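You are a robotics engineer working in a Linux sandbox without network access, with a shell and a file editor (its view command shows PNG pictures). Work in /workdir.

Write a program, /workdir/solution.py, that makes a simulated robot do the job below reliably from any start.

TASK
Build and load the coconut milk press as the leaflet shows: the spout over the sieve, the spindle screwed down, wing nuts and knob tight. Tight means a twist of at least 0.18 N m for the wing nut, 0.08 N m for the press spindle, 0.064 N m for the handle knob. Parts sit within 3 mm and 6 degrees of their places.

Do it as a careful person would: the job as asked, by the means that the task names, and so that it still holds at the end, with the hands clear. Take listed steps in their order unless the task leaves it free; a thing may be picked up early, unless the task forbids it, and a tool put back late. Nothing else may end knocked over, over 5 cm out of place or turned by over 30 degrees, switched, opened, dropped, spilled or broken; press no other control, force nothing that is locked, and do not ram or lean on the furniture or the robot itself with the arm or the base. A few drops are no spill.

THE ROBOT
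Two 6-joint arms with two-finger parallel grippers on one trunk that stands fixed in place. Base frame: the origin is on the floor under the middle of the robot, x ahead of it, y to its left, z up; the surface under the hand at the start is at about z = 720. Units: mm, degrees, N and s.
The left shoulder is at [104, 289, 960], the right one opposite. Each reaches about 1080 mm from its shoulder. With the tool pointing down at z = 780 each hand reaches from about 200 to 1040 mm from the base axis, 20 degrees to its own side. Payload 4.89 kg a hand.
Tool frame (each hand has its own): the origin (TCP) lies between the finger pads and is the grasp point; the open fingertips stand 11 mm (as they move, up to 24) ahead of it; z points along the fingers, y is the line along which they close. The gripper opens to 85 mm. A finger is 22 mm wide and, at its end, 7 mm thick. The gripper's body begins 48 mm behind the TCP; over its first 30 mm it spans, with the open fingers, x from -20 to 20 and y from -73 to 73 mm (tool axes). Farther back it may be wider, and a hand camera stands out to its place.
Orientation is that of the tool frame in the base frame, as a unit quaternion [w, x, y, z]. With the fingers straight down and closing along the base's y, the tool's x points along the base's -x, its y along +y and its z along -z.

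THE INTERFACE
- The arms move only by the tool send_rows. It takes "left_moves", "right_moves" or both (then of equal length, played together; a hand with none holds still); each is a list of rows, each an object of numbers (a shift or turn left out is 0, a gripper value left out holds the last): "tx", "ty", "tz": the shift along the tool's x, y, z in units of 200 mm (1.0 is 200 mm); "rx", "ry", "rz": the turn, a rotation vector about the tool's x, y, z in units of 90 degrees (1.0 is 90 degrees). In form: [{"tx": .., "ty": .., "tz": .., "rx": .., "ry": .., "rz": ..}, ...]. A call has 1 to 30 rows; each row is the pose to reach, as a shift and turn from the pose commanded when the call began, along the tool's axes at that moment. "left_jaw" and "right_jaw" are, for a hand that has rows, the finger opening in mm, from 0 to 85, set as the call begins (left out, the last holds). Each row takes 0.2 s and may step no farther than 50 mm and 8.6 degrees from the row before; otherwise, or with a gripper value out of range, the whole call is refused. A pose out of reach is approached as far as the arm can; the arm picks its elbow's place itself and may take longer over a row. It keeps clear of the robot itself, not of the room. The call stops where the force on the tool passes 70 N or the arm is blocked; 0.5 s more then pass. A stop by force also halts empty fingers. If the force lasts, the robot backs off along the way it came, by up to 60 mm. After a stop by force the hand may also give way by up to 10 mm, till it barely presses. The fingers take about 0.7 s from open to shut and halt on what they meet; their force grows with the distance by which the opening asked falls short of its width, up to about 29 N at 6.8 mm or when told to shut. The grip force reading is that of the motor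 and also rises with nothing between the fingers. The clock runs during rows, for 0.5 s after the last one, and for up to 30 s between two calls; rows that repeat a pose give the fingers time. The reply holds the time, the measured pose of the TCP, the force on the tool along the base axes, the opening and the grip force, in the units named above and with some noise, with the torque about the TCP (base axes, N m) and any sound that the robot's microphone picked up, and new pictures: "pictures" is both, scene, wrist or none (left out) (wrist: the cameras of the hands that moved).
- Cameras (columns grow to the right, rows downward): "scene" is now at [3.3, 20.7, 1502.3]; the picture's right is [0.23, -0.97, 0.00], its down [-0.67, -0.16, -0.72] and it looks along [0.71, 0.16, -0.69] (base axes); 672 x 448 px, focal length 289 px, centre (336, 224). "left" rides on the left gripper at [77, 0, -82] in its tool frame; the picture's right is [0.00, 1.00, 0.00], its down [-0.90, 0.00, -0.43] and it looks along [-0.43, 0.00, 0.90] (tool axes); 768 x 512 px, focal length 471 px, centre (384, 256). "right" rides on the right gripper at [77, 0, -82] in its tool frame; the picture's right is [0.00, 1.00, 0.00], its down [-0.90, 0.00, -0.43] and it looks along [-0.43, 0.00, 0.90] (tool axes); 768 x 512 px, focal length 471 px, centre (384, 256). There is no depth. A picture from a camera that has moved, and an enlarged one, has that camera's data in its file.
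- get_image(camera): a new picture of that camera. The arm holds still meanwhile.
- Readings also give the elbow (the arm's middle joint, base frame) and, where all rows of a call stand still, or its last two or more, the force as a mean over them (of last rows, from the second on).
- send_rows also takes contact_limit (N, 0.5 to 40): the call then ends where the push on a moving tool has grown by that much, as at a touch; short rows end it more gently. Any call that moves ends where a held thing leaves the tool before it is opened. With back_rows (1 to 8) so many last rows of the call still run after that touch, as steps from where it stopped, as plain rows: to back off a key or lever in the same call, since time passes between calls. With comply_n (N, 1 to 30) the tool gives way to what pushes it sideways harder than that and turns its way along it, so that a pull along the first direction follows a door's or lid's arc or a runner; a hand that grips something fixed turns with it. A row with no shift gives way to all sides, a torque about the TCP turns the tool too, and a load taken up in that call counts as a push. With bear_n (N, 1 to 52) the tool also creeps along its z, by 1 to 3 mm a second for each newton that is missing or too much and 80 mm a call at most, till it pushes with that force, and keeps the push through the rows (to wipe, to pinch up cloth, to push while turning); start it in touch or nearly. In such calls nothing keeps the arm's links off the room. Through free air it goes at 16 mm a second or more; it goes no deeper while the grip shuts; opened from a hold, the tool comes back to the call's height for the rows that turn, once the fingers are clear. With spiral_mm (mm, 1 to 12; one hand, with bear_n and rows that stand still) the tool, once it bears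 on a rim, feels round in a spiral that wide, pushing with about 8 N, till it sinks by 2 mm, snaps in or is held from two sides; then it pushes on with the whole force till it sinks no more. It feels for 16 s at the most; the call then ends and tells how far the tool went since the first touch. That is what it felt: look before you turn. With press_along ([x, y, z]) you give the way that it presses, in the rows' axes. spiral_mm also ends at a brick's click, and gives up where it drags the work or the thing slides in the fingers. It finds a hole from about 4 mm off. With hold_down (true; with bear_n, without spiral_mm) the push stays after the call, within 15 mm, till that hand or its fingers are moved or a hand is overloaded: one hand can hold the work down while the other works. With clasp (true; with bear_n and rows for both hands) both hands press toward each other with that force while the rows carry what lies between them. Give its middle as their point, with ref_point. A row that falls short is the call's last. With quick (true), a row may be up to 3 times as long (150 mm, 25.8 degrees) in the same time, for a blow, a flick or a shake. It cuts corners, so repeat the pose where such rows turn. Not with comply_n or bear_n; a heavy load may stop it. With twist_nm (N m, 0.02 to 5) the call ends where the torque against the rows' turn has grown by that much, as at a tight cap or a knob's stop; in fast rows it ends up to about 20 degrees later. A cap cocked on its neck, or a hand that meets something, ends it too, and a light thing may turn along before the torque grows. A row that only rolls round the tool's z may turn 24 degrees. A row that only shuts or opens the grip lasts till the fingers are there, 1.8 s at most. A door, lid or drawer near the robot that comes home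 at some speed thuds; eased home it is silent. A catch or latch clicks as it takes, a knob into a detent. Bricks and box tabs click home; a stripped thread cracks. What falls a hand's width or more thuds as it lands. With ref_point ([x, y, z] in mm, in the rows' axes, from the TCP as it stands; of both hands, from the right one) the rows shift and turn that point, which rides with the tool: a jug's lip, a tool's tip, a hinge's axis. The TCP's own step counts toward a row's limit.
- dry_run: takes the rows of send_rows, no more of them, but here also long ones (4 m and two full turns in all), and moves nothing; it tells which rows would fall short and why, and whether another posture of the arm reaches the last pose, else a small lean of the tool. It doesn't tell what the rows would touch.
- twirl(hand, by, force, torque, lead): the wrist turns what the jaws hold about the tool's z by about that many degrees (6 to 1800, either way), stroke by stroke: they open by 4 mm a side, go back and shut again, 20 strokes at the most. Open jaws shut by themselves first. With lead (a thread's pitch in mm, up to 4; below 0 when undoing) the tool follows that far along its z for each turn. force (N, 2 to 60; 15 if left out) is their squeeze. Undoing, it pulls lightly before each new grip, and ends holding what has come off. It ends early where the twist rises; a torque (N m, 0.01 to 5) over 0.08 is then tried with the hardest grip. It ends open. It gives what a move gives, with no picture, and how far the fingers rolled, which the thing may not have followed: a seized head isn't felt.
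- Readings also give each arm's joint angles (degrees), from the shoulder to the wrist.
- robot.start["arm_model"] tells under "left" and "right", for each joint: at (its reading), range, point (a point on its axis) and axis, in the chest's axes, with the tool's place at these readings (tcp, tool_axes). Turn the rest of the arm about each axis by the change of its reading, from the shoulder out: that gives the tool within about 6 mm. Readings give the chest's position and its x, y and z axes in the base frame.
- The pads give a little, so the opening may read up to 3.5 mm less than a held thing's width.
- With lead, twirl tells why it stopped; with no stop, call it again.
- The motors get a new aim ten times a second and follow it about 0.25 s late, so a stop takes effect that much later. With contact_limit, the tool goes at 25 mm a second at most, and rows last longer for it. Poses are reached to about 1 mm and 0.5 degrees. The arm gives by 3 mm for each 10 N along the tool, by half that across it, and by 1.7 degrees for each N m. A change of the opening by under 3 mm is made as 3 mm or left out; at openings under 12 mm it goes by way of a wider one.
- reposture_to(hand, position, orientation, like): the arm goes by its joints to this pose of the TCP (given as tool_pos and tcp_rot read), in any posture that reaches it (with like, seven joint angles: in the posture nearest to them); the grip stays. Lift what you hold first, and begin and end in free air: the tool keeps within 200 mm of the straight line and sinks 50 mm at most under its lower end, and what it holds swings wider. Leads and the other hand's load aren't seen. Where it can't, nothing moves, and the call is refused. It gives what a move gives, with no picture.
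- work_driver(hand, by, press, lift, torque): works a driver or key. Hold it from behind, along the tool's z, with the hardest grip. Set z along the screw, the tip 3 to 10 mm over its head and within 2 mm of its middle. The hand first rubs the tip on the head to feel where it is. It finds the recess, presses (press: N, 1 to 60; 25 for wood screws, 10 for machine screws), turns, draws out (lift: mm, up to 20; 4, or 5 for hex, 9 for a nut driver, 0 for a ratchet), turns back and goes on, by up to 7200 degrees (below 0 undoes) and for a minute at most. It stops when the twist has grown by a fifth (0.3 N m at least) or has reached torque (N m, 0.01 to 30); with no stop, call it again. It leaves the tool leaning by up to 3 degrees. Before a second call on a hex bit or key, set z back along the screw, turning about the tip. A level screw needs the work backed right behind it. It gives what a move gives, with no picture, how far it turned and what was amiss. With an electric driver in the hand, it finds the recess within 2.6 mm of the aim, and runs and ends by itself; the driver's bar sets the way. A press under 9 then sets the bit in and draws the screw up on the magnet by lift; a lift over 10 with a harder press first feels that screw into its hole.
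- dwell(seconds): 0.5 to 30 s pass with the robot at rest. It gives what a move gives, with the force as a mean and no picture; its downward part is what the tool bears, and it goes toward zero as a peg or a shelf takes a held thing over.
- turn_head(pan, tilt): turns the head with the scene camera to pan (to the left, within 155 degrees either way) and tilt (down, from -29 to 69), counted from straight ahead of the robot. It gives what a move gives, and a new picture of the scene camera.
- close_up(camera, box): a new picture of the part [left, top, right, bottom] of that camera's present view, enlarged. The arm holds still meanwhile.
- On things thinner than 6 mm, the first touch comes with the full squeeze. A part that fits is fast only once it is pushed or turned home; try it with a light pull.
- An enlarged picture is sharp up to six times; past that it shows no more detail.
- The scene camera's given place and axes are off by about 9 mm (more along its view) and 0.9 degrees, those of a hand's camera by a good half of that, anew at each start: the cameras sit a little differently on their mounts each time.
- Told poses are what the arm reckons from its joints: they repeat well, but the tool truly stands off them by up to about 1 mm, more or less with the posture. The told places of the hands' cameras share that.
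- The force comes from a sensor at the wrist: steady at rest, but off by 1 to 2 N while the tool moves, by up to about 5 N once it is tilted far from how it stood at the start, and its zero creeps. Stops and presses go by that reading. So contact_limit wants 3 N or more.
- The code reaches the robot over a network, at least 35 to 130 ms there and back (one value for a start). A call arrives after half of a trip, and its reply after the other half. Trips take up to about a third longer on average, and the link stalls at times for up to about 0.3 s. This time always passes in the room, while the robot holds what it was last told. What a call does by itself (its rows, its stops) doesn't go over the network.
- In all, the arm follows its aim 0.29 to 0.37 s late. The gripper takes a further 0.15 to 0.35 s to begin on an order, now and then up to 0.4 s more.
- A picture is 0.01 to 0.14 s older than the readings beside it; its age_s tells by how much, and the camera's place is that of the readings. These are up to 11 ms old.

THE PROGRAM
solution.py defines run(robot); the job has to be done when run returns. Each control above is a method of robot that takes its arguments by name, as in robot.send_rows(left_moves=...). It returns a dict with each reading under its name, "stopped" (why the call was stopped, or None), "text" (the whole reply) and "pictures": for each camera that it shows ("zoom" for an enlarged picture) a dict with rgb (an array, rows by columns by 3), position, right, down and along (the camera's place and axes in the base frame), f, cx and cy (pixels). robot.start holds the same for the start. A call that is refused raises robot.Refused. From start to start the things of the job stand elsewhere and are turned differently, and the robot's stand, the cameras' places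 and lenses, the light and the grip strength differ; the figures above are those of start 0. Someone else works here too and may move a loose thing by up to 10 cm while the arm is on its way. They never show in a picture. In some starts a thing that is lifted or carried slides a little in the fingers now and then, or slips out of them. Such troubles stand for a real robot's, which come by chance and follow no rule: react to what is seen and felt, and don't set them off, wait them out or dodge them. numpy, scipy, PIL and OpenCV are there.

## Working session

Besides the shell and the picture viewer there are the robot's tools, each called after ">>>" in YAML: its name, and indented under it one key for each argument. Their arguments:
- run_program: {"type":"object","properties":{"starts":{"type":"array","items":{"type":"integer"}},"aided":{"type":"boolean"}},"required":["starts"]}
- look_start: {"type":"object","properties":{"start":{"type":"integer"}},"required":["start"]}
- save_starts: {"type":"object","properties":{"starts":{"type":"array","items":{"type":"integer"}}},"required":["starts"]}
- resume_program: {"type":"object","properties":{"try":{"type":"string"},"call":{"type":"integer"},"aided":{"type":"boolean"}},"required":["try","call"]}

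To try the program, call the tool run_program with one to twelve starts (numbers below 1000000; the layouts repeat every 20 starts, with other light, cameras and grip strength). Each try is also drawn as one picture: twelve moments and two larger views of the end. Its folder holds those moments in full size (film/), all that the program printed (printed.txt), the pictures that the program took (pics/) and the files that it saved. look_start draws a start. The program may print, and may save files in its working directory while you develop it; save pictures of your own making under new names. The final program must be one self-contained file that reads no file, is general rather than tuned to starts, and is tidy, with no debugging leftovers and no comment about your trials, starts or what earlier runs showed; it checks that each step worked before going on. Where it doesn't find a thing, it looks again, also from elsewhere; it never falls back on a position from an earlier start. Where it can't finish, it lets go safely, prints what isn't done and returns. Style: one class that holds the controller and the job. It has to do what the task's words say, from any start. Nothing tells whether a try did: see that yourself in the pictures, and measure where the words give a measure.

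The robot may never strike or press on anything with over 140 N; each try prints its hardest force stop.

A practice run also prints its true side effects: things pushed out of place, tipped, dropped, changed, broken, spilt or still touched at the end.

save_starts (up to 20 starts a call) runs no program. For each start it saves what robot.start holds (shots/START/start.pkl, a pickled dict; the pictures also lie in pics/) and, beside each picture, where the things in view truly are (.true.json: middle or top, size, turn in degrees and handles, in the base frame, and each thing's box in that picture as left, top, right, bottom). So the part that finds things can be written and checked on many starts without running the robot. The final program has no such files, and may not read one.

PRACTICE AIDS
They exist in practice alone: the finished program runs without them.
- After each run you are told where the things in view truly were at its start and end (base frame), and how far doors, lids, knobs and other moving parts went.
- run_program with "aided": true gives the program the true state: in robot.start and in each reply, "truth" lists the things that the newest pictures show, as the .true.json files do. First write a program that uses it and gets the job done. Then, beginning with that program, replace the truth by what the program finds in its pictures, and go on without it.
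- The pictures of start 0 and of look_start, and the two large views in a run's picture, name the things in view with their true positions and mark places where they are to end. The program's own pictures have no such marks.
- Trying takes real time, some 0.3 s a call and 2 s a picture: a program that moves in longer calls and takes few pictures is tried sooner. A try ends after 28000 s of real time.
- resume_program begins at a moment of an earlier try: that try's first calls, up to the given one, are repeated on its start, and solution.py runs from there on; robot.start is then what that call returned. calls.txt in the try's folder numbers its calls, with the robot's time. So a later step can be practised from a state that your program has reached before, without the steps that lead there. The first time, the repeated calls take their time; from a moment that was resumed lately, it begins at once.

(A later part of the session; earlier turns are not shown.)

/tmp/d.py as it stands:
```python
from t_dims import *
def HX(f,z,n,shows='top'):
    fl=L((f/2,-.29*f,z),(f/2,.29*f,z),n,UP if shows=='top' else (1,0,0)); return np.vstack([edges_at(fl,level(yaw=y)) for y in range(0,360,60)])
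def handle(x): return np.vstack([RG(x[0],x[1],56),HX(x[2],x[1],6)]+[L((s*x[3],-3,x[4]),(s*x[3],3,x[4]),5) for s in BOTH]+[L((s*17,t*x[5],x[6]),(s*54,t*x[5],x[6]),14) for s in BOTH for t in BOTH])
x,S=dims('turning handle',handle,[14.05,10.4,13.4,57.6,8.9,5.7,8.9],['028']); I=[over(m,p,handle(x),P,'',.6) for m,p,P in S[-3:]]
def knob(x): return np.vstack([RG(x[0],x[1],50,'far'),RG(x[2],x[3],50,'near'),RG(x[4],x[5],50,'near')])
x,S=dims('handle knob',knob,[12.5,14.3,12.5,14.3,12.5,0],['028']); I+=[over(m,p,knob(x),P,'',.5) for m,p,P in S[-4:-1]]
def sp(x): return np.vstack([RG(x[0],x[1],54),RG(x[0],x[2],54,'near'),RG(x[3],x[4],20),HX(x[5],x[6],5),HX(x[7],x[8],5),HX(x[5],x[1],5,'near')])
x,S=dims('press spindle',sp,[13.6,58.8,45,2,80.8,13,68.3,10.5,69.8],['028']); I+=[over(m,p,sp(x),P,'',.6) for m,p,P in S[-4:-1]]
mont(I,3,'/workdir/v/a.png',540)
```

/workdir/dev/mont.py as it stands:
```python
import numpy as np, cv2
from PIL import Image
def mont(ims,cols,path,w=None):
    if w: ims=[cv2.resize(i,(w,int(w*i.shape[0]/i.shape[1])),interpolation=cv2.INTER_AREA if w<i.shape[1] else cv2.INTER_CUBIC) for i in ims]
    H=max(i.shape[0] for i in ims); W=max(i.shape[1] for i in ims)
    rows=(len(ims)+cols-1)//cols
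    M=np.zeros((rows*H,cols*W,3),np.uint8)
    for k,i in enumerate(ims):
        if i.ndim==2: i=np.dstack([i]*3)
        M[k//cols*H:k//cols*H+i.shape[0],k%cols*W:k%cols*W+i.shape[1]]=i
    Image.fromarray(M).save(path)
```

```bash
cd /workdir; cat dev/src/d.py; sed -n 1,260p dev/src/e.py
```

```text
# ------------------------------------------------------------------------------------------ kinematics

ROLL_LIMIT = 166.0
GIVE = 0.3    # mm that the hand and its fingers give sideways for each newton
LEANS = (0, -6, 6, -12, 12, -18, 18, -24, 24, -30, 30, -36, 36, -42)


def describe_arm(name, start):
    """The measures of an arm and the state that is kept for it."""
    model = start['arm_model'][name]
    points, axes = np.array(model['point']), np.array(model['axis'])
    span = sum(norm(np.cross(points[b] - points[a], axes[1])) for a, b in ((1, 3), (3, 4)))
    return Record(name=name, base=points[0] + start['chest position'], span=span,
                  side=(points[5] - points[0]) @ axes[1], link=abs((points[6] - points[5]) @ axes[5]),
                  hand=abs((model['tcp'] - points[5]) @ axes[6]), camera=camera_of(start['pictures'][name]),
                  home=frame((560, 560 * SIDES[name], 1080), (0, 180, 0)), mount=np.eye(4), doubt=20.0,
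                  held=None, parked=False)


def wrist(arm, position, axis):
    """For a tool at this position and along this axis: the direction of the last link, and by how much
    the arm could still stretch."""
    centre = position - arm.hand * axis - arm.base
    bearing = np.arctan2(centre[1], centre[0]) - np.arcsin(arm.side / np.hypot(*centre[:2]))
    hinge = np.array([-np.sin(bearing), np.cos(bearing), 0])
    link = unit(np.cross(axis, hinge))
    return link, arm.span - norm(np.cross(centre - arm.link * link, hinge))


def posture(arm, pose):
    """The angle of the last joint at a tool pose, and by how much the arm could still stretch."""
    link, slack = wrist(arm, pose[:3, 3], pose[:3, 2])
    return np.degrees(np.arctan2(link @ pose[:3, 1], -link @ pose[:3, 0])), slack


def tool_pose(arm, position, axis, roll):
    link, _ = wrist(arm, position, axis)
    pose = frame(position)
    pose[:3, :3] = np.c_[-link, np.cross(link, axis), axis]
    return pose @ level(yaw=roll)


def path(arm, start, goal, step):
    """Poses along the straight line to the goal, near enough for rows, with the last joint in its range."""
    rolls = posture(arm, start)[0], posture(arm, goal)[0]
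    count = int(norm(goal[:3, 3] - start[:3, 3]) / step) + 1
    while True:
        shares = np.linspace(0, 1, count + 1)
        mixed = start + shares[:, None, None] * (goal - start)
        poses = [tool_pose(arm, pose[:3, 3], unit(pose[:3, 2]), roll)
                 for pose, roll in zip(mixed, np.interp(shares, (0, 1), rolls))]
        turn = max(norm(turn_of(inv(one) @ other)) for one, other in zip(poses, poses[1:]))
        if turn < 8.3:
            return poses[1:]
        count = max(count + 1, int(count * turn / 8.3))


def outward_of(arm, pose):
    return unit((pose[:3, 3] - arm.base) * (1, 1, 0))


def viewpoint(arm, target, distance, roll, aside=0.0):
    """The least leaning tool pose from which the target shows above the fingers in the camera's picture."""
    seen_at = arm.eye[:3, 3] + distance * unit(arm.eye[:3, :3] @ (aside, -0.15, 1))
    for lean in range(0, 45, 3):
        axis = outward_of(arm, target) * sine(lean) - UP * sine(90 - lean)
        pose = tool_pose(arm, target[:3, 3] - distance * axis, axis, roll)
        pose[:3, 3] = target[:3, 3] - pose[:3, :3] @ seen_at
        if posture(arm, pose)[1] > 25:
            break
    return pose


def strain(arm, pose, way, solids, fall=0.0):
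    """How awkward a tool pose is for a grip; endless where it is blocked or can't be reached from above."""
    roll, slack = posture(arm, pose)
    slack, lean = min(slack, posture(arm, raised(pose, max(975 - pose[2, 3], 45)))[1]), 180 - tilt_of(pose)
    if abs(roll) > ROLL_LIMIT or slack < 4 or lean > 58:
        return np.inf
    points = carry(pose, way.points)
    rise = needed_rise(points, solids, 2.5, 1.5)
    if rise > fall:
        return np.inf
    tight = sum(needed_rise(points, solids, margin, 1.5) > rise + 2 for margin in (6, 12))
    return abs(roll) / 20 + 4 * max(lean - 43, 0) + 6 * tight


def plan_carry(arm, part, way, pose, places, solids):
    """The easiest way to take a part from its pose to one of the places: the tool's pose in the part's
    frame and the index of the place. None if there is no way."""
    known = {}

    def strain_at(tool, fall):
        key = (tool.round(2) + 0.0).tobytes()
        if key not in known:
            known[key] = strain(arm, tool, way, solids, fall)
        return known[key]

    least, best = np.inf, None
    for lean, stance in itertools.product(LEANS, way.stances):
        hold = stance @ holding(way, lean)
        cost = max(-lean, 1.7 * lean) + norm(stance[:2, 3]) / 5
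        cost += strain_at(pose @ hold, 0.0) if cost < least else 0
        for index, place in enumerate(places):
            if cost >= least:
                break
            total = cost + strain_at(place @ hold, part.fall)
            if total < least:
                least, best = total, (hold, index)
    return best


def stance(plan, heading, height):
    """The tool's pose in a plan for turning."""
    return plan.axis @ level(z=height + 0.3, yaw=heading) @ plan.hold


def plan_turning(arms, part, place, solids):
    """The arm that turns a threaded part best, the frame whose z it turns about, the tool's pose in that
    frame, and the first and last heading of a stroke. An arm that is short of reach slants that axis a
    little, or leans the tool and makes shorter strokes. None if there is no way."""
    way = part.grip
    for (slant, lean), arm in itertools.product(((0, 0), (3, 0), (0, 18), (6, 0), (0, 26), (9, 0), (0, 34)), arms):
        pivot = level(z=way.tips + 4)
        axis = (level(*place[:3, 3]) @ raised(pivot, 19 * sine(slant))
                @ frame(turn=slant * np.cross(outward_of(arm, place), UP)) @ inv(pivot))
        hold = holding(way, lean)
        yaws = posture(arm, axis @ holding(way, 0))[0] + np.arange(160, -161, -5)
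        free = [strain(arm, axis @ level(yaw=yaw) @ hold, way, solids) < np.inf for yaw in yaws]
        runs = [[yaw for yaw, _ in run] for good, run in itertools.groupby(zip(yaws, free), lambda one: one[1]) if good]
        run = max(runs, key=len, default=[0])
        if run[0] - run[-1] >= (185 if part is NUT else 100):
            return Record(arm=arm, axis=axis, hold=hold, first=run[0], last=run[-1], upright=lean == 0)
    return None


# ------------------------------------------------------------------------------------------- the robot

class PressBuilder:
    """Drives the arms and cameras, keeps track of the things on the table, and does the job.
    A setback that calls for a new attempt is raised as a RuntimeError."""

    def __init__(self, robot):
        self.robot, self.readings = robot, robot.start
        self.arms = {name: describe_arm(name, robot.start) for name in SIDES}
        for arm in self.arms.values():
            arm.aim = self.tool(arm)
            arm.eye = inv(arm.aim) @ arm.camera.told
        self.stand = None
        self.holder = None
        self.glances = itertools.cycle(((0, 45), (15, 38), (-15, 52)))
        self.false_trays = []
        self.trays = {}
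        self.loose = []     # things that lie about, with poses in the base frame
        self.built = {}     # things on the stand by their step's name, with poses in the stand's frame
        self.refuted = []   # things that seemed to lie somewhere, but did not at a closer look
        self.astray = None  # a loose thing that has missed its seat on the stand

    # ---- readings and moves

    def reading(self, arm, name):
        return np.array(self.readings[f'{arm.name}_{name}'])

    def tool(self, arm):
        turn = Rotation.from_quat(np.roll(self.reading(arm, 'tcp_rot'), -1)).as_rotvec(degrees=True)
        return frame(self.reading(arm, 'tool_pos'), turn)

    def send(self, arm, poses, jaw=None, **options):
        """Takes the tool through the poses, one a row, and tells whether it got to the last."""
        arm.parked = False
        for first in range(0, len(poses), 30):
            some, rows, before = poses[first:first + 30], [], np.zeros(3)
            for pose in some:
                change = inv(arm.aim) @ pose
                turn = turn_of(change)
                before = turn - 360 * unit(turn) if norm(turn - before) > 180 else turn
                values = np.r_[change[:3, 3] / 200, before / 90].round(7).tolist()
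                rows.append(dict(zip(('tx', 'ty', 'tz', 'rx', 'ry', 'rz'), values)))
            jaws = {f'{arm.name}_jaw': float(jaw)} if jaw is not None and first == 0 else {}
            self.readings = self.robot.send_rows(**{f'{arm.name}_moves': rows}, **jaws, **options)
            stopped = self.readings['stopped']
            arm.aim = self.tool(arm) if stopped else some[-1]
            if arm.held:
                self.watch_grip(arm)
            if stopped:
                return False
        return True

    def watch_grip(self, arm):
        before, arm.held.width = arm.held.width, self.reading(arm, 'gripper_width')
        if arm.held.width < arm.held.way.squeeze + 1.2:
            arm.held = None
            raise RuntimeError('it slipped out of the fingers')
        if abs(arm.held.width - before) > 3:
            raise RuntimeError('it has shifted in the fingers')

    def move(self, arm, *goals, step=45, jaw=None):
        """Goes through free air from goal to goal in straight lines."""
        poses = [self.tool(arm)]
        for goal in goals:
            poses += path(arm, poses[-1], goal, step) + [goal]
        arm.aim = poses[0]
        if not self.send(arm, poses[1:], jaw):
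            raise RuntimeError(f'the {arm.name} arm was stopped: {self.readings["stopped"]}')

    def travel(self, arm, goal, jaw=None):
        """Goes to the goal, no higher than it takes to pass over everything."""
        if not self.other(arm).parked and goal is not arm.home:
            self.park(self.other(arm))
        start, solids, body = self.tool(arm), self.obstacles(), self.body(arm, jaw)
        rises = [(pose[2, 3], needed_rise(carry(pose, body), solids, 12, 12))
                 for pose in [start] + path(arm, start, goal, 15)]
        height = max((z + rise for z, rise in rises if rise), default=0.0)
        corners = [raised(end, height - end[2, 3]) for end in (start, goal) if end[2, 3] < height]
        self.move(arm, *corners, goal, jaw=jaw)

    def other(self, arm):
        return next(one for one in self.arms.values() if one is not arm)

    def park(self, arm):
        self.travel(arm, arm.home, 85)
        arm.parked = True

    def view(self, arm, target, distance, roll, aside=0.0, jaw=None):
        """Brings the hand's camera to look at the target, from no lower than the hand has room."""
        goal = viewpoint(arm, target, distance, roll, aside)
        self.travel(arm, raised(goal, needed_rise(carry(goal, self.body(arm, jaw)), self.obstacles(), 12, 12)), jaw)

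    def body(self, arm, jaw):
        """Points all over the hand and what it holds, in the tool's frame."""
        points = hand_points(max(self.reading(arm, 'gripper_width'), jaw or 0))
        return np.vstack([points, carry(arm.held.pose, arm.held.part.hull)]) if arm.held else points

    def lower(self, arm, goal, gently):
        """Goes down to the goal, slowly over the last stretch, and takes up the play of the joints there.
        Stops at a touch."""
        for _ in range(3):
            arm.aim = self.tool(arm)
            slow = min(gently, arm.aim[2, 3] - goal[2, 3])
            poses = path(arm, arm.aim, goal, 5)
            if slow > 1.5:
                poses = path(arm, arm.aim, raised(goal, slow), 5) + path(arm, raised(goal, slow), goal, 1.2)
            if not self.send(arm, poses + [goal], contact_limit=4) or apart(self.tool(arm), goal) < 0.6:
                return

    def ease_down(self, arm, goal, depth):
        """Lowers the tool slowly to the goal and up to depth beyond. After a touch it goes on from where
        it has given way to, as long as that gains ground. Gives the height that is left."""
        before = self.tool(arm)[2, 3] - goal[2, 3]
        self.lower(arm, raised(goal, -depth), np.inf)
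        left = self.tool(arm)[2, 3] - goal[2, 3]
        while 1.5 < left < before - 0.5:
            self.lower(arm, raised(self.tool(arm), -left - depth), np.inf)
            left, before = self.tool(arm)[2, 3] - goal[2, 3], left
        return left

    def lift(self, arm, height):
        """Goes straight up; where something is caught, the hand stops and opens."""
        arm.aim = self.tool(arm)
        if not self.send(arm, path(arm, arm.aim, raised(arm.aim, height), 5), contact_limit=9):
            if arm.held:
                self.let_go(arm)
            raise RuntimeError('the hand caught on something')

    def set_jaws(self, arm, opening):
        self.send(arm, [arm.aim], opening)
        return float(self.reading(arm, 'gripper_width'))

    def let_go(self, arm):
        held, arm.held = arm.held, None
        self.set_jaws(arm, held.way.open)

    # ---- what stands where

    def press_solids(self, without=None):
        return np.vstack([STAND.solids] + [solids_at(thing.part.solids, thing.pose)
                                           for thing in self.built.values() if thing is not without])

    def back_of_work(self):
        """The far end of the stand and the trays, behind which the leaflet leans."""
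        outlines = [carry(self.stand, lattice((-115, 115), (-140, 60), [0]))]
        outlines += [carry(tray, TRAY.edges[:, :3]) for tray in self.trays.values()]
        return np.vstack(outlines)[:, 0].max()

    def obstacles(self, without=None):
        solids = [solids_at(solid(0, 0, 2000, 2000), level(z=TABLE - 1))]
        solids += [solids_at(TRAY.solids, tray) for tray in self.trays.values()]
        solids += [solids_at(thing.part.solids, thing.pose) for thing in self.loose if thing is not without]
        if self.holder is not None:
            solids.append(solids_at(HOLDER, self.holder))
        if self.stand is not None:
            solids.append(solids_at(self.press_solids(without), self.stand))
            solids.append(solids_at(solid(0, 270, 100, 220), level(self.back_of_work() + 145, self.stand[1, 3], TABLE)))
        return np.vstack(solids)

    def floor_at(self, pose):
        """The height of the surface under a pose."""
        heights = [TABLE]
        heights += [TABLE + TRAY_FLOOR for tray in self.trays.values()
                    if outside(pose[:3, 3], solids_at(TRAY.solids[:1], tray)) < 0]
        if self.stand is not None:
            boards = solids_at(STAND.solids[:2], self.stand)
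            heights += list(boards[outside(pose[:3, 3], boards) < 0, 8])
        return max(heights)

    def seat_of(self, step):
        """Where a step's part has to be let go: in the part that takes it, as near its place as that
        allows, or at the start of its thread."""
        place, screw = step.place.copy(), step.part.thread
        if step.base:
            base = self.built[step.base].pose
            off = apart(base, place)
            place[:2, 3] += (base - place)[:2, 3] * max(1 - step.part.play / (off + 1e-9), 0.5 if step.part.play else 1)
            if step.part is HANDLE:
                place = place @ level(yaw=wrap(yaw_of(base), SPINDLE.period))
        return raised(self.stand @ place, screw.turns * screw.pitch if screw else 0.0)

    # ---- looking

    def look(self, arm, part=None, pose=None):
        """A picture of the hand's camera; enlarged to a part at its pose, if one is given. The camera's
        place is taken from the tool's reading, so that what is seen and what is reached agree."""
        if part is None:
            shot = self.robot.get_image(camera=arm.name)['pictures'][arm.name]
        else:
            pixels = project(arm.camera, carry(pose, part.hull), self.tool(arm) @ arm.eye @ arm.mount)
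            rows, columns = arm.camera.free.shape
            half = np.clip(max(np.ptp(pixels.real) * rows / columns, np.ptp(pixels.imag)) / 2 + 35, rows / 9, rows / 2)
            half = np.array([half * columns / rows, half])
            middle = [(axis.min() + axis.max()) / 2 for axis in (pixels.real, pixels.imag)]
            middle = np.clip(middle, half, (columns, rows) - half)
            box = np.r_[middle - half, middle + half].round(1).clip(0).tolist()
            shot = self.robot.close_up(camera=arm.name, box=box)['pictures']['zoom']
        tool = camera_of(shot).told @ inv(arm.eye)
        tool[:3, 3] = self.reading(arm, 'tool_pos')
        picture = develop({**shot, 'position': carry(tool, arm.eye[:3, 3])}, arm.mount)
        picture.tool = tool
        for side in BOTH:
            finger = finger_points(float(self.reading(arm, 'gripper_width')), side)
            blank_out(picture, carry(picture.tool, finger[finger[:, 2] > -15]))
            blank_out(picture, carry(picture.tool, finger[abs(finger[:, 2] + 30) < 20]))
        if arm.held and part is None:
            blank_out(picture, carry(picture.tool @ arm.held.pose, arm.held.part.hull * 1.1))
        return picture

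    def find_trays(self):
        """Finds the trays roughly with the scene camera: two teal patches with room for the stand between."""
        pan, tilt = next(self.glances)
        self.readings = self.robot.turn_head(pan=pan, tilt=tilt)
        picture = develop(self.readings['pictures']['scene'])
        xs, ys = np.arange(350, 1150, 10), np.arange(-750, 750, 10)
        spots = lattice(xs, ys, [TABLE])
        colours, inside = sample(picture.rgb, project(picture, spots))
        teal = (has_tint(colours, TEAL) & inside).reshape(len(xs), len(ys)).astype(np.float32)
        patch = cv2.blur(teal, (29, 29)) - cv2.blur(teal, (41, 41))
        peaks = (patch == cv2.dilate(patch, np.ones((25, 25)))) & (patch > 0.05)
        patches = [Record(score=score, spot=spot) for score, spot in zip(patch[peaks], spots[peaks.ravel()])
                   if abs(spot[1]) < 650 and all(norm(spot - wrong[:3, 3]) > 60 for wrong in self.false_trays)]
        pairs = [(left, right) for left, right in itertools.permutations(patches, 2)
                 if (abs(left.spot - right.spot - (0, 620, 0)) < 200).all()]
        if not pairs:
            self.false_trays = []
            raise RuntimeError('the trays are not to be seen')
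        pair = max(pairs, key=lambda pair: pair[0].score + pair[1].score)
        self.trays = {name: level(*one.spot) for name, one in zip(SIDES, pair)}

    def find_stand(self, arm):
        """Looks for the stand between the trays, with whatever is built on it."""
        middle = level(*np.mean([tray[:3, 3] for tray in self.trays.values()], axis=0))
        for shift, roll in ((30, 0), (30, 120), (130, -60), (-70, 60)):
            self.view(arm, middle @ level(shift, 0, 60), 420, roll)
            picture = self.look(arm)
            for thing in detect(picture, STAND, middle, 220, lambda pose: TABLE, arm.doubt):
                self.stand = on_table(thing.pose)
                if self.follow_stand(picture, (12, 12, arm.doubt)) is not None:
                    return
        raise RuntimeError('the stand is not to be seen')

    def follow_stand(self, picture, shift=(6, 6, 0), without=None):
        """Renews the stand's place on the table from a picture. Gives its pose as seen, or None."""
        edges = np.vstack([STAND.edges] + [edges_at(thing.part.edges, thing.pose)
                                           for thing in self.built.values() if thing is not without])
        edges = in_sight(edges, self.press_solids(), (inv(self.stand) @ picture.pose)[:3, 3])
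        edges = edges[trace(picture, edges_at(edges, self.stand))[2]]
        if len(edges) < 40:
            return None
        rough = home_in(picture, edges, self.stand, shift, (0, 0, 2))
        fits = [fit(picture, edges, guess, (1, 1, 0.3, 0, 0, 0.2)) for guess in (self.stand, rough)]
        pose, support = fits[int(fits[1][1] > fits[0][1] + 0.08)]
        if support < 0.35:
            return None
        self.stand = on_table(pose)
        return pose

    def calibrate_camera(self, arm):
        """Finds how the hand's camera sits on its mount, from pictures of the empty stand."""
```

```bash
cd /workdir; sed -n 260,650p dev/src/e.py
```

```text
        """Finds how the hand's camera sits on its mount, from pictures of the empty stand."""
        for rolls in ((-100, -100, -10, 80, 80), (120, 120, 30, -60, -60)):
            pictures, poses = [], []
            for roll, distance, aside in zip(rolls, (380, 380, 290, 380, 380), (-0.38, 0.38, 0, 0.38, -0.38)):
                self.view(arm, self.stand @ level(0, -20, 90), distance, roll, aside)
                pictures.append(self.look(arm))
                rough = home_in(pictures[-1], STAND.edges, self.stand, (24, 24, 21), (0, 0, 3))
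                poses.append(fit(pictures[-1], STAND.edges, rough, (5, 5, 5, 1, 1, 2))[0])
            pose, mount, support = calibrate(pictures, STAND.edges, poses)
            if support > 0.55:
                self.stand, arm.mount, arm.doubt = pose, mount, 0.0
                return
            self.find_stand(arm)
        raise RuntimeError(f'the {arm.name} camera does not agree with the arm')

    def survey(self, arm, middle, roll=0):
        """Looks at the table round a spot, renews the places of the tray and of this hand's parts, and gives
        those that show. Of two things that seem to be in one place, the surer one counts."""
        self.view(arm, middle, 410, roll, jaw=85)
        picture, tray = self.look(arm), self.trays[arm.name]
        if apart(middle, tray) < 50:
            self.trays[arm.name] = self.measure_tray(picture, tray)
        wanted = [step.part for step in STEPS if step.part.hand == arm.name and step.name not in self.built]
        seen, found = [], []
        for part in {id(part): part for part in wanted}.values():
            seen += detect(picture, part, level(*middle[:2, 3], TABLE + 2), 290, self.floor_at)
        for thing in sorted(seen, key=lambda thing: -thing.margin):
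            missing = len(kind(found, thing.part)) < sum(part is thing.part for part in wanted)
            false = any(apart(thing.pose, other.pose) < 5 for other in kind(self.refuted, thing.part))
            taken = any(apart(thing.pose, other.pose) < thing.part.core + other.part.core - 4 for other in found)
            if missing and not false and not taken and thing.pose[0, 3] < self.back_of_work() + 20:
                found.append(thing)
        self.loose = found + [thing for thing in self.loose if not kind(found, thing.part)]
        for spindle in kind(found, SPINDLE):
            self.holder = spindle.pose
        return found

    @staticmethod
    def measure_tray(picture, tray):
        fits = [fit(picture, TRAY.edges, guess, (3, 3, 0, 0, 0, 1))
                for guess in (tray, home_in(picture, TRAY.edges, tray, (80, 80, 0), (0, 0, 90)))]
        pose, support = best_of(fits)
        return pose if support > 0.4 else tray

    def find(self, part):
        """A loose part of this kind. Looks on its tray first, then all over the table."""
        arm = self.arms[part.hand]
        tray, side = self.trays[arm.name], SIDES[arm.name]
        front = level(-200) @ self.stand
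        for middle, roll in ((tray, 0), (tray, 140), (self.stand, -60 * side), (self.stand, 120 * side), (front, 0),
                             (level(0, 200 * side) @ tray, 0), (self.trays[self.other(arm).name], 0)):
            for thing in kind(self.survey(arm, middle, roll), part):
                return thing
        self.refuted = []
        raise RuntimeError('it is not to be seen')

    def inspect(self, arm, thing):
        """The pose of a part on the stand, as seen from where the hand is; None if it doesn't show."""
        part = thing.part
        stand = self.follow_stand(self.look(arm), without=thing)
        if stand is None:
            self.find_stand(arm)
            return None
        expected = stand @ thing.pose
        picture = self.look(arm, part, expected)
        edges = in_sight(part.edges, solids_at(self.press_solids(thing), inv(thing.pose)),
                         (inv(expected) @ picture.pose)[:3, 3])
        turn = part.period / 2 if part.thread else min(part.period, 8)
        pose, support = measure(picture, Record(**{**vars(part), 'edges': edges}), expected, (8, 8, 8), (0, 0, turn))
        return self.stand @ inv(stand) @ pose if support > 0.3 else None

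    def measure_held(self, arm):
        """Renews the pose of the held part in the fingers, where it may have slid."""
        held = arm.held
        picture = self.look(arm, held.part, self.tool(arm) @ held.pose)
        pose, support = measure(picture, held.part, picture.tool @ held.pose, (12, 0, 12), (0, 16, 0), picture.tool)
        if support > 0.3:
            held.pose = inv(picture.tool) @ pose

    # ---- handling

    def pick_up(self, thing, way, places):
        """Takes a loose thing so that it can go to one of the places. Gives the arm and the index of
        that place, or None where no grip is free."""
        part = thing.part
        own = self.arms[part.hand]
        for _ in range(3):
            for arm in (own, self.other(own)):
                plan = plan_carry(arm, part, way, thing.pose, places, self.obstacles(thing))
                if plan:
                    break
            else:
                return None
            hold, index = plan
            self.travel(arm, raised(thing.pose @ hold, part.height - way.tips + 35), way.open)
            picture = self.look(arm, part, thing.pose)
            seen, support = measure(picture, part, thing.pose, (8, 8, 4), (0, 0, 20 if part is PAN else part.period / 2))
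            if support < part.support:
                self.forget(thing)
                self.refuted.append(thing)
                raise RuntimeError('it is not where it was seen')
            change, thing.pose = inv(thing.pose) @ seen, seen
            if norm(change[:3, 3]) < 4 and norm(turn_of(change)) < 6:
                break
        goal = thing.pose @ hold
        self.move(arm, raised(goal, part.height - way.tips + 6))
        self.lower(arm, goal, 3)
        self.forget(thing)
        tool = self.tool(arm)
        if tool[2, 3] > goal[2, 3] + 2.5:
            raise RuntimeError('the fingers met something on the way down')
        width = self.set_jaws(arm, way.squeeze)
        if abs(width - way.width) > 2.5:
            self.set_jaws(arm, way.open)
            raise RuntimeError('the fingers did not close on it')
        arm.held = Record(part=part, way=way, width=width, pose=inv(tool) @ thing.pose, source=thing.pose)
        self.lift(arm, 28)
        return arm, index

    def forget(self, thing):
        self.loose = [other for other in self.loose if other is not thing]

    def free_spots(self, part, near, without=None):
        """Poses on the part's tray where it and the fingers have room, the nearest first."""
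        if part is SPINDLE:
            return [self.holder]
        tray, solids = self.trays[part.hand], self.obstacles(without)
        spots = carry(tray, lattice(ticks(110, 10), ticks(120, 10), [TRAY_FLOOR]))
        poses = [level(*spot, yaw_of(near)) for spot in sorted(spots, key=lambda spot: norm(spot - near[:3, 3]))]
        room = np.vstack([part.hull[::2], [(0, 0, 0)], carry(holding(part.grip, 0), part.grip.points)])
        return list(itertools.islice((pose for pose in poses if not needed_rise(carry(pose, room), solids, 8, 0)), 8))

    def set_down(self, arm, spot):
        """Puts the held part down at a free spot."""
        held = arm.held
        self.travel(arm, raised(spot @ inv(held.pose), 30))
        self.measure_held(arm)
        self.move(arm, raised(spot @ inv(held.pose), 28))
        self.lower(arm, raised(spot @ inv(held.pose), -2), 8)
        self.let_go(arm)
        self.loose.append(Record(part=held.part, pose=spot))
        self.lift(arm, held.part.height - held.way.tips + 15)

    def fetch(self, step):
        """Takes a step's part, after shifting it where it lies too close to something. Gives the arm
        and the turn of the part on its seat."""
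        part = step.part
        thing, self.astray = self.astray or self.find(part), None
        spacing = SPINDLE.period if part is HANDLE else 15 if part.thread else part.period or 15
        turns = [level(yaw=yaw) for yaw in range(0, 360, spacing)]
        places = [self.seat_of(step) @ turn for turn in turns]
        taken = self.pick_up(thing, part.grip, places)
        if not taken and part.high_grip:
            spots = self.free_spots(part, thing.pose, thing)
            shifted = self.pick_up(thing, part.high_grip, spots)
            if shifted:
                self.set_down(shifted[0], spots[shifted[1]])
                taken = self.pick_up(self.loose[-1], part.grip, places)
        if not taken:
            self.refuted.append(thing)
            raise RuntimeError('no hand can get at it')
        return taken[0], turns[taken[1]]

    def hover(self, arm, step, turn):
        self.travel(arm, raised(self.seat_of(step) @ turn @ inv(arm.held.pose), step.part.entry + 25))
        self.measure_held(arm)

    def put_in(self, arm, step, turn):
        """Brings the held part onto its seat and lets go. Where it meets a rim, it tries again all round."""
        held, part = arm.held, step.part
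        for spread in (0.9, 1.6):
            self.hover(arm, step, turn)
            if self.follow_stand(self.look(arm)) is None:
                self.find_stand(arm)
                self.hover(arm, step, turn)
            goal = self.seat_of(step) @ turn @ inv(held.pose)
            fall = needed_rise(carry(goal, held.way.points), self.obstacles(), 2.5, 1.5)
            if fall > part.fall + 2 or posture(arm, goal)[1] < 2 or abs(posture(arm, goal)[0]) > ROLL_LIMIT + 6:
                raise RuntimeError('it lies badly in the fingers')
            goal, left = raised(goal, fall), max(part.entry - fall, 0)
            self.move(arm, raised(goal, left + 7))
            for shift in [(0, 0)] + [(spread * sine(90 - angle), spread * sine(angle)) for angle in range(0, 360, 60)]:
                self.lower(arm, level(*shift, left + 2.5) @ goal, 0)
                left = self.ease_down(arm, level(*shift) @ goal, 0 if fall else 2)
                if left < 2 or part is BEAM and left < part.entry - 8:
                    self.let_go(arm)
                    self.built[step.name] = Record(part=part, pose=inv(self.stand) @ self.seat_of(step) @ turn, turned=0.0)
                    self.lift(arm, max(part.height - held.way.tips, 10) + 35)
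                    return
            self.lift(arm, part.entry + 5)
        raise RuntimeError('it does not go into its place')

    def nudge(self, arm, step, pose):
        """Presses lightly on a part that the fingers can't get round, and drags it onto its seat."""
        part, seat = step.part, self.seat_of(step)
        start = level(*pose[:2, 3], seat[2, 3])
        plan = plan_carry(arm, part, part.push, start, [start], self.obstacles(self.built[step.name]))
        if plan is None:
            raise RuntimeError('no hand can get at it')
        self.travel(arm, raised(start @ plan[0], part.entry + 15), 0)
        self.lower(arm, raised(start @ plan[0], -3), 18)
        arm.aim, way = self.tool(arm), (seat - start)[:3, 3]
        way += 0.7 * way / max(norm(way), 0.7)
        self.send(arm, [level(*(share * way - UP)) @ arm.aim for share in (0, 0, 0.25, 0.5, 0.75, 1, 1)])
        self.lift(arm, part.entry + 15)

    def twist(self, arm, axis):
        """The torque about the vertical through a pose that acts on the hand."""
        lever = (self.tool(arm)[:3, 3] - axis[:3, 3]) / 1000
        return (self.reading(arm, 'wrist_torque') + np.cross(lever, self.reading(arm, 'contact_force')))[2]

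    def plan_screwing(self, step, arms):
        thing = self.built[step.name]
        place = self.stand @ level(*thing.pose[:2, 3], step.place[2, 3])
        plan = plan_turning(arms, step.part, place, self.obstacles(thing))
        if plan is None:
            raise RuntimeError('no hand can turn it')
        return plan

    def swing(self, plan, start, end, feed, rate, **options):
        """Turns the tool about a thread's axis from heading to heading while it sinks by feed, and tells
        whether it got there."""
        count = int(abs(end - start) / (rate if plan.upright else min(rate, 8))) + 1
        shares = np.linspace(0, 1, count + 1)[1:]
        heights = (1 - shares) * feed if feed > 0 else -shares * feed
        poses = [stance(plan, start + share * (end - start), height) for share, height in zip(shares, heights)]
        return self.send(plan.arm, poses, **options)

    def tighten(self, plan, start, end, idle, twist):
        """Turns on in small steps. Gives the heading reached and whether the part is tight: the twist
        was felt, or most of it before the pads slipped."""
        felt = []
        for heading in np.arange(start - 2.5, end - 1, -2.5):
            self.send(plan.arm, [stance(plan, heading, 0)] * 2)
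            felt.append(self.twist(plan.arm, plan.axis) - idle)
            if felt[-1] > twist:
                return heading, True
        return heading, np.mean(sorted(felt)[-3:]) > 0.75 * twist

    def screw_down(self, arm, step):
        """Runs a part down its thread, stroke by stroke, and tightens it by the twist that is felt."""
        thing, part, screw, way = self.built[step.name], step.part, step.part.thread, step.part.grip
        plan, heading, snug, tight = self.plan_screwing(step, [arm]), None, False, False
        most = max(thing.turned, 360 * screw.turns) + 720
        while not tight:
            if thing.turned > most:
                raise RuntimeError('it does not get tight')
            start = plan.first - (plan.first - yaw_of(self.stand @ thing.pose)) % 180 if part is NUT else plan.first
            end = max(plan.last, start - 45) if snug else plan.last
            feed = 0.0 if snug else screw.pitch * (start - end) / 360 + 0.3
            if heading is None:
                self.travel(arm, stance(plan, start, feed + 42), screw.open)
                self.lower(arm, stance(plan, start, feed), 3)
                if self.tool(arm)[2, 3] > stance(plan, start, feed)[2, 3] + 2:
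                    raise RuntimeError('the fingers met something on the way down')
                self.send(arm, [stance(plan, start, feed)])
            else:
                self.swing(plan, heading, start, -feed, 23.5)
            idle_twist, idle_force = self.twist(arm, plan.axis), self.reading(arm, 'contact_force')
            try:
                if abs(self.set_jaws(arm, way.squeeze) - way.width) > 3:
                    raise RuntimeError('the fingers did not close on it')
                pull = (self.reading(arm, 'contact_force') - idle_force)[:2]
                if norm(pull) > 1.5:
                    plan.axis = level(*(GIVE * pull).clip(-1.5, 1.5)) @ plan.axis
                    self.send(arm, [stance(plan, start, feed)])
                if snug:
                    heading, tight = self.tighten(plan, start, end, idle_twist, screw.twist)
                    snug = False
                else:
                    near_end = thing.turned + start - end > 360 * screw.turns - 90
                    snug = not self.swing(plan, start, end, feed, 6 if near_end else 23.5, twist_nm=screw.snug)
                    heading = start - (start + 10 - yaw_of(self.tool(arm))) % 360 + 10 if snug else end
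                thing.turned += start - heading
                thing.pose = thing.pose @ level(yaw=heading - start)
                thing.pose[2, 3] = step.place[2, 3] + screw.pitch * max(screw.turns - thing.turned / 360, 0)
            finally:
                self.set_jaws(arm, screw.open)
            if snug:
                self.send(arm, [stance(plan, heading, 0)])
        self.lift(arm, 42)
        if thing.turned < 360 * (screw.turns - 1):
            raise RuntimeError(f'it binds after {thing.turned / 360:.1f} turns')

    # ---- the job

    def check(self, arm, step, slack, rolls):
        """Makes sure that a part sits on its seat, from where the hand is (None) or with these rolls of
        the hand. Otherwise the part is dragged there, or counts as loose again."""
        thing, part, seen = self.built[step.name], step.part, None
        for roll in rolls:
            if roll is not None:
                self.view(arm, raised(self.stand @ thing.pose, part.height), 180, roll, jaw=85)
            pose = self.inspect(arm, thing)
            if pose is None:
                continue
            seen, seat = pose, self.seat_of(step)
            off = max(apart(seen, seat) * 2.8 / (slack if part.play else 2.8), abs(seen[2, 3] - (self.stand @ thing.pose)[2, 3]))
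            askew = max(tilt_of(seen), abs(wrap(yaw_of(seen) - yaw_of(seat))) if part is PAN else 0)
            if off < 2.8 and askew < 4.5:
                seen = inv(self.stand) @ seen
                thing.pose = level(*seen[:2, 3], thing.pose[2, 3], yaw_of(seen))
                return
        if part.thread and 1 < thing.turned / 360 < part.thread.turns + 2:
            return
        if seen is not None and part.push and apart(seen, seat) < 8:
            self.nudge(arm, step, seen)
        else:
            del self.built[step.name]
            if seen is not None:
                self.astray = Record(part=part, pose=seen)
                self.loose.append(self.astray)
        raise RuntimeError('it does not sit right')

    def do(self, step, slack):
        """One attempt at a step, from the state that it is in."""
        arm, rolls = self.arms[step.part.hand], (0, -70, 70)
        if step.name not in self.built:
            arm, turn = self.fetch(step)
            self.put_in(arm, step, turn)
            rolls = (None, -70, 70)
        self.check(arm, step, slack, rolls)
        if step.part.thread:
            turner = self.plan_screwing(step, [arm, self.other(arm)]).arm
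            if turner is not arm:
                self.check(turner, step, slack, (0, -70, 70))
            self.screw_down(turner, step)
            self.check(turner, step, slack, (None,))

    def clear_hands(self):
        """Puts down what the hands hold and takes them up from the work."""
        for arm in self.arms.values():
            if arm.held:
                spots = [arm.held.source]
                if self.floor_at(arm.held.source) > TABLE + TRAY_FLOOR:
                    spots = self.free_spots(arm.held.part, arm.held.source) + spots
                self.set_down(arm, spots[0])
            if not arm.parked and self.tool(arm)[2, 3] < TABLE + 260:
                self.lift(arm, 40)

    def park_both(self):
        for arm in self.arms.values():
            self.park(arm)

    def prepare(self):
        self.park_both()
        self.find_trays()
        self.find_stand(self.arms['right'])
        for name in ('right', 'left'):
            self.calibrate_camera(self.arms[name])
            rough = self.trays[name]
            for roll in (0, 140, -100):
                self.survey(self.arms[name], rough, roll)
                if self.trays[name] is not rough:
                    break
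            else:
                self.false_trays.append(rough)
                raise RuntimeError(f'the {name} tray is not where it seemed to be')

    def persist(self, name, attempt):
        """Repeats an attempt, which is given the slack that it may leave (mm), and tells whether it worked."""
        for count, slack in enumerate((1.8, 2.3, 2.8, 2.8, 2.8, 2.8)):
            try:
                if count:
                    self.clear_hands()
                attempt(slack)
                return True
            except (RuntimeError, self.robot.Refused) as setback:
                print(f'{name}: {setback}')
        return False

    def run(self):
        to_do = list(STEPS)
        if self.persist('first look', lambda _: self.prepare()):
            while to_do and self.persist(to_do[0].name, lambda slack: self.do(to_do[0], slack)):
                to_do.pop(0)
        if to_do:
            self.persist('letting go', lambda _: self.clear_hands())
        self.persist('hands clear', lambda _: self.park_both())
        print('Not done: ' + ', '.join(step.name for step in to_do) if to_do else 'The press is built and loaded.')


def run(robot):
    PressBuilder(robot).run()
```

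```bash
cd /workdir; cat dev/wrap.py; cat dev/exp_drop.py; cat dev/t_fall.py; cat dev/off.py
```

```text
# ======== development logging ========
import time as _time, os as _os, traceback as _tb, pickle as _pk
_LOG = open('log.txt', 'w')
_S = Record(n=0, t=0.0, truth={}, depth=0, B=None)
_NM = {'catch beaker': BEAKER, 'milk sieve': SIEVE, 'drip pan': PAN, 'strainer dish': DISH, 'press cylinder': CYLINDER, 'coconut bundle': BUNDLE, 'wooden plunger': PLUNGER, 'cross beam': BEAM, 'turning handle': HANDLE, 'wing nut': NUT, 'press spindle': SPINDLE, 'handle knob': KNOB, 'press stand': STAND}
def _name(part):
    return next((n for n, p in _NM.items() if p.rings is part.rings), '?')
def _log(*a):
    _LOG.write('%4d %6.1f ' % (_S.n, _S.t) + ' ' * _S.depth + ' '.join(str(x) for x in a) + '\n'); _LOG.flush()
def _p(P):
    return 'None' if P is None else '(%.1f %.1f %.1f y%.1f t%.1f)' % (*P[:3, 3], yaw_of(P), tilt_of(P))
def _v(v, n=1):
    return '[' + ' '.join('%.*f' % (n, x) for x in v) + ']'
class _Spy:
    def __init__(self, robot):
        self.r, self.start = robot, robot.start
    def __getattr__(self, name):
        def call(**k):
            try:
                r = getattr(self.r, name)(**k)
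            except self.r.Refused as e:
                _log('REFUSED', name, e); raise
            _S.n += 1; _S.t = r.get('t', _S.t)
            if r.get('truth'):
                _S.truth = r['truth']
            if name == 'send_rows':
                h = 'left' if 'left_moves' in k else 'right'
                o = {a: b for a, b in k.items() if 'moves' not in a}
                snd = [l for l in r['text'].split('\n') if 'sound' in l.lower() or 'hear' in l.lower()]
                _log('>', h[0], len(k[h + '_moves']), o or '', _v(r[h + '_tool_pos']), 'j7=%.0f' % r[h + '_joint angles'][-1], 'w=%.1f' % r[h + '_gripper_width'], 'F' + _v(r[h + '_contact_force']), 'T' + _v(r[h + '_wrist_torque'], 2), ('STOP ' + str(r['stopped'])[11:75]) if r['stopped'] else '', *snd)
            else:
                _log('>', name, k.get('camera', ''))
            return r
        return call if name != 'Refused' else self.r.Refused
def _overlay(picture, edges, pose, tag):
    im = np.ascontiguousarray(picture.rgb[..., ::-1].astype(np.uint8))
    px, _, sh, _ = trace(picture, outline(edges_at(edges, pose), picture.pose[:3, 3]))
    for q in px[sh]:
        cv2.circle(im, (int((q.real - .5) * 16), int((q.imag - .5) * 16)), 20, (0, 255, 0), -1, cv2.LINE_AA, 4)
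    _os.makedirs('ov', exist_ok=True)
    cv2.imwrite('ov/%04d_%s.jpg' % (_S.n, tag), im, [cv2.IMWRITE_JPEG_QUALITY, 80])
def _true(part, pose):
    c = [t for t in _S.truth if t['name'] == _name(part)]
    if not c or pose is None:
        return ''
    t = min(c, key=lambda t: norm(np.array(t['centre'][:2]) - pose[:2, 3]))
    P = level(*t['centre'][:2], t['foot_top_z'][0], t['yaw']) @ level(0, {'drip pan': 17, 'press stand': 40}.get(t['name'], 0))
    return 'TRUE ' + _p(P) + ' tilt %s' % t.get('tilt')
_fit0, _measure0 = fit, measure
def fit(*a):
    r = _fit0(*a); _S.last = r; _S.edges = a[1]
    return r
def measure(picture, part, expected, *a, **k):
    r = _measure0(picture, part, expected, *a, **k)
    _log('measure', _name(part), 'exp', _p(expected), 'got', _p(r[0]), 'sup %.2f' % r[1], _true(part, expected))
    _overlay(picture, part.edges, r[0], _name(part).split()[-1])
    with open('measures.pkl', 'ab') as f:
        _pk.dump(dict(n=_S.n, mount=inv(picture.told) @ picture.pose, told=picture.told, free=cv2.imencode('.png', picture.free)[1], name=_name(part), edges=part.edges, expected=expected, a=a, k=k, got=r, truth=[t for t in _S.truth if t['name'] == _name(part)], tool=picture.tool), f)
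    return r
_detect0 = detect
def detect(picture, part, middle, radius, floor_at, doubt=0.0):
    r = _detect0(picture, part, middle, radius, floor_at, doubt)
    with open('detects.pkl', 'ab') as f:
        _pk.dump(dict(n=_S.n, mount=inv(picture.told) @ picture.pose, told=picture.told, free=cv2.imencode('.png', picture.free)[1], name=_name(part), middle=middle, radius=radius, got=[t.pose for t in r], margins=[t.margin for t in r], truth=[t for t in _S.truth if t['name'] == _name(part)], tool=picture.tool, trays=dict(_S.B.trays), stand=_S.B.stand), f)
    return r
def _wrap(name):
    f0 = getattr(PressBuilder, name)
    def f(self, *a, **k):
        _S.B = self
        c0 = _time.process_time()
        _log(name.upper(), *[x.name for x in a if hasattr(x, 'name')], *[_name(x.part) for x in a if hasattr(x, 'part') and not hasattr(x, 'name')])
        _S.depth += 1
        try:
            r = f0(self, *a, **k)
        except RuntimeError as e:
            _log('!!', name, e); raise
        finally:
            _S.depth -= 1
        if name in ('follow_stand', 'calibrate_camera'):
            _log('stand', r, _p(self.stand), 'sup %.2f' % _S.last[1], _true(STAND, self.stand))
        if name == 'follow_stand':
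            _overlay(a[0], _S.edges, self.stand, 'stand')
        if name == 'calibrate_camera':
            _log('mount', _v(a[0].mount[:3, 3], 2), _v(turn_of(a[0].mount), 2))
        if name == 'survey':
            _log('loose', *['%s %s' % (_name(t.part).split()[-1], _p(t.pose)) for t in self.loose if t.part.hand == a[0].name], 'tray', _p(self.trays[a[0].name]))
        if name == 'measure_held' and a[0].held:
            _log('held', _v(a[0].held.pose[:3, 3]), _v(turn_of(a[0].held.pose)))
        return r
    setattr(PressBuilder, name, f)
for _n in _WRAPPED if '_WRAPPED' in globals() else ('find_trays find_stand follow_stand calibrate_camera survey inspect measure_held pick_up set_down fetch put_in feel_in screw_down check do clear_hands park set_upright nudge take_off reseat drag_stand').split():
    if hasattr(PressBuilder, _n):
        _wrap(_n)
_run0 = run
def run(robot):
    try:
        _run0(_Spy(robot))
    except Exception:
        _log(_tb.format_exc()); raise
    finally:
        _log('END cpu %.0f' % _time.process_time())


def _drop_run(self):
    rng = np.random.default_rng(int(abs(self.tool(self.arms['left'])[0, 3]) * 100))
    self.prepare()
    steps = [Record(**{**vars(s), 'base': None}) for s in STEPS if s.name != 'second wing nut']
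    for step in [steps[i] for i in (1, 4, 5, 3, 6, 8, 11, 10, 9)]:
        for rep in range(1 if step.part is DISH or step.part is HANDLE else 3):
            try:
                self.clear_hands()
                arm, turn = self.fetch(step)
                held = arm.held
                start = self.tool(arm)
                up = rng.uniform(10, 170)
                toward = unit((self.trays[step.part.hand] - start)[:3, 3] * (1, 1, 0) + rng.normal(0, 40, 3) * (1, 1, 0))
                if rng.random() < 0.75:
                    self.move(arm, raised(start, up))
                    arm.held = None
                    self.move(arm, level(*(toward * 135)) @ raised(start, up), jaw=held.way.open)
                    mode = 'side'
                else:
                    self.move(arm, raised(start, max(up - 60, 1)))
                    arm.held = None
                    self.move(arm, raised(start, up + 120), jaw=held.way.open)
                    mode = 'up'
                self.view(arm, self.trays[step.part.hand], 410, 0, jaw=85)
                self.look(arm)
                ts = [t for t in _S.truth if t['name'] == _name(step.part)]
                print('DROP', step.name, mode, '%.0f' % (up + 28), 'call', _S.n, [(t['centre'], t['tilt']) for t in ts])
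                t = max(ts, key=lambda t: t['tilt'])
                if t['tilt'] > 6:
                    for dist, roll in ((410, 140), (200, 0), (200, 90), (200, -90)):
                        self.view(arm, level(*t['centre']), dist, roll, jaw=85)
                        p = self.look(arm)
                        with open('fallen.pkl', 'ab') as f:
                            _pk.dump(dict(n=_S.n, dist=dist, mount=inv(p.told) @ p.pose, told=p.told, free=cv2.imencode('.png', p.free)[1], name=_name(step.part), truth=_S.truth, t=t, tool=p.tool, trays=dict(self.trays), stand=self.stand), f)
                    self.loose.append(Record(part=CYLINDER, pose=level(*t['centre'][:2], 724)))
                    break
            except Exception as e:
                print('ERR', step.name, e)
    self.clear_hands()
    self.park_both()
PressBuilder.run = _drop_run
from off import *
ims=[]
pats=sys.argv[1:] 
for m in fallen_pics():
    if m['dist']<300 or m['t']['tilt']>120 or (pats and not any(p in m['id']+m['name'] for p in pats)): continue
    p=picture_of(m); part=NM[m['name']]; c=np.array(m['t']['centre']); t0=time.time(); out=[]
    mid=level(c[0]+30,c[1]-40,722); best=None
    for v in FALLEN:
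        if v.upright is not part: continue
        for th in detect(p,v,mid,290,lambda pose:724):
            P=th.pose@v.rest; mp=carry(P,np.array([0,0,part.height/2]))
            out.append((th.margin+v.support,'v%d sup %.2f err %.1f dz %.1f tilt %.0f'%(round(tilt_of(v.rest)),th.margin+v.support,norm((mp-c)[:2]),(mp-c)[2],tilt_of(P)),th))
    out.sort(key=lambda o:-o[0])
    print(m['id'],m['name'],'tilt',m['t']['tilt'],'%.0fs'%(time.time()-t0),' | '.join(o[1] for o in out[:4]),flush=True)
    if out:
        th=out[0][2]; im=over(m,p,th.part.edges,th.pose)[::-1,::-1].copy(); q=project(p,c)
        ims.append(cv2.resize(cv2.getRectSubPix(im,(160,160),(q.real,q.imag)),(320,320),interpolation=cv2.INTER_CUBIC))
mont(ims,5,'/workdir/v/a.png',w=300)
import time,pickle,sys,glob,json
exec(''.join(open(f'/workdir/dev/src/{k}.py').read() for k in 'abcde'))
from mont import mont
NM={'catch beaker':BEAKER,'milk sieve':SIEVE,'drip pan':PAN,'strainer dish':DISH,'press cylinder':CYLINDER,'coconut bundle':BUNDLE,'wooden plunger':PLUNGER,'cross beam':BEAM,'turning handle':HANDLE,'wing nut':NUT,'press spindle':SPINDLE,'handle knob':KNOB,'press stand':STAND}
def loadpic(f):
    j=dict(json.load(open(f[:-4]+'.json'))); j['rgb']=cv2.imread(f)[...,::-1].copy(); return j
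def records(pat):
    for run in sorted(glob.glob(f'/workdir/runs/{pat}*')):
        try: f=open(run+'/measures.pkl','rb')
        except OSError: continue
        while True:
            try: m=pickle.load(f)
            except EOFError: break
            m['run']=run; m['id']=run.split('/')[-1].replace('_start','/')+':%d'%m['n']
            if m['edges'].shape[1]==9: m['edges']=np.c_[m['edges'],np.zeros(len(m['edges']))]
            m['true']=None
            if m['truth']:
                t=min(m['truth'],key=lambda t:norm(np.array(t['centre'][:2])-m['expected'][:2,3]))
                m['true']=level(*t['centre'][:2],t['foot_top_z'][0],t['yaw'])@level(0,17 if t['name']=='drip pan' else 0); m['tilt']=t.get('tilt',0)
            m.setdefault('kind','held' if len(m['a'])>2 else 'stand' if m['a'][0][2]==8 else 'hover')
            yield m
_IDX={}
def picfile(run,n):
    if run not in _IDX:
        ns=[int(l.split()[0]) for l in open(run+'/log.txt') if any('> '+k in l for k in ('get_image','close_up','turn_head'))]
        fs=sorted((f for f in glob.glob(run+'/pics/*.png') if '/000_' not in f),key=lambda f:int(f.split('/')[-1].split('_')[0]))
        _IDX[run]=dict(zip(ns,fs))
        if len(ns)!=len(fs): print('count',run,len(ns),len(fs))
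    return _IDX[run][n]
def shot_of(m): return loadpic(picfile(m['run'],m['n']))
def picture_of(m):
    sh=shot_of(m); sh['position']=m['told'][:3,3] if 'told' in m else sh['position']; p=develop(sh,m['mount']); p.free=cv2.imdecode(m['free'],0); p.tool=m['tool']; return p
def over(m,p,edges,pose,txt='',gamma=1):
    im=(255*(shot_of(m)['rgb']/255.)**gamma).astype(np.uint8)
    px,_,sh,_=trace(p,outline(edges_at(edges,pose),p.pose[:3,3]))
    for q in px[sh]: cv2.circle(im,(int((q.real-.5)*16),int((q.imag-.5)*16)),20,(0,255,0),-1,cv2.LINE_AA,4)
    im=im[::-1,::-1].copy(); cv2.putText(im,m['id']+' '+txt,(5,28),0,1,(255,255,0),2); return im
def detects(pat):
    for run in sorted(glob.glob(f'/workdir/runs/{pat}*')):
        try: f=open(run+'/detects.pkl','rb')
        except OSError: continue
        while True:
            try: m=pickle.load(f)
            except EOFError: break
            m['run']=run; m['id']=run.split('/')[-1].replace('_start','/')+':%d'%m['n']
            m['trues']=[level(*t['centre'][:2],t['foot_top_z'][0],t['yaw'])@level(0,{'drip pan':17,'press stand':40}.get(t['name'],0)) for t in m['truth']]
            yield m
def fallen_pics(pat='03[5-9]'):
    for run in sorted(glob.glob(f'/workdir/runs/{pat}*')):
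        try: f=open(run+'/fallen.pkl','rb')
        except OSError: continue
        while True:
            try: m=pickle.load(f)
            except EOFError: break
            m['run']=run; m['id']=run.split('/')[-1].replace('_start','/')+':%d'%m['n']
            yield m
```

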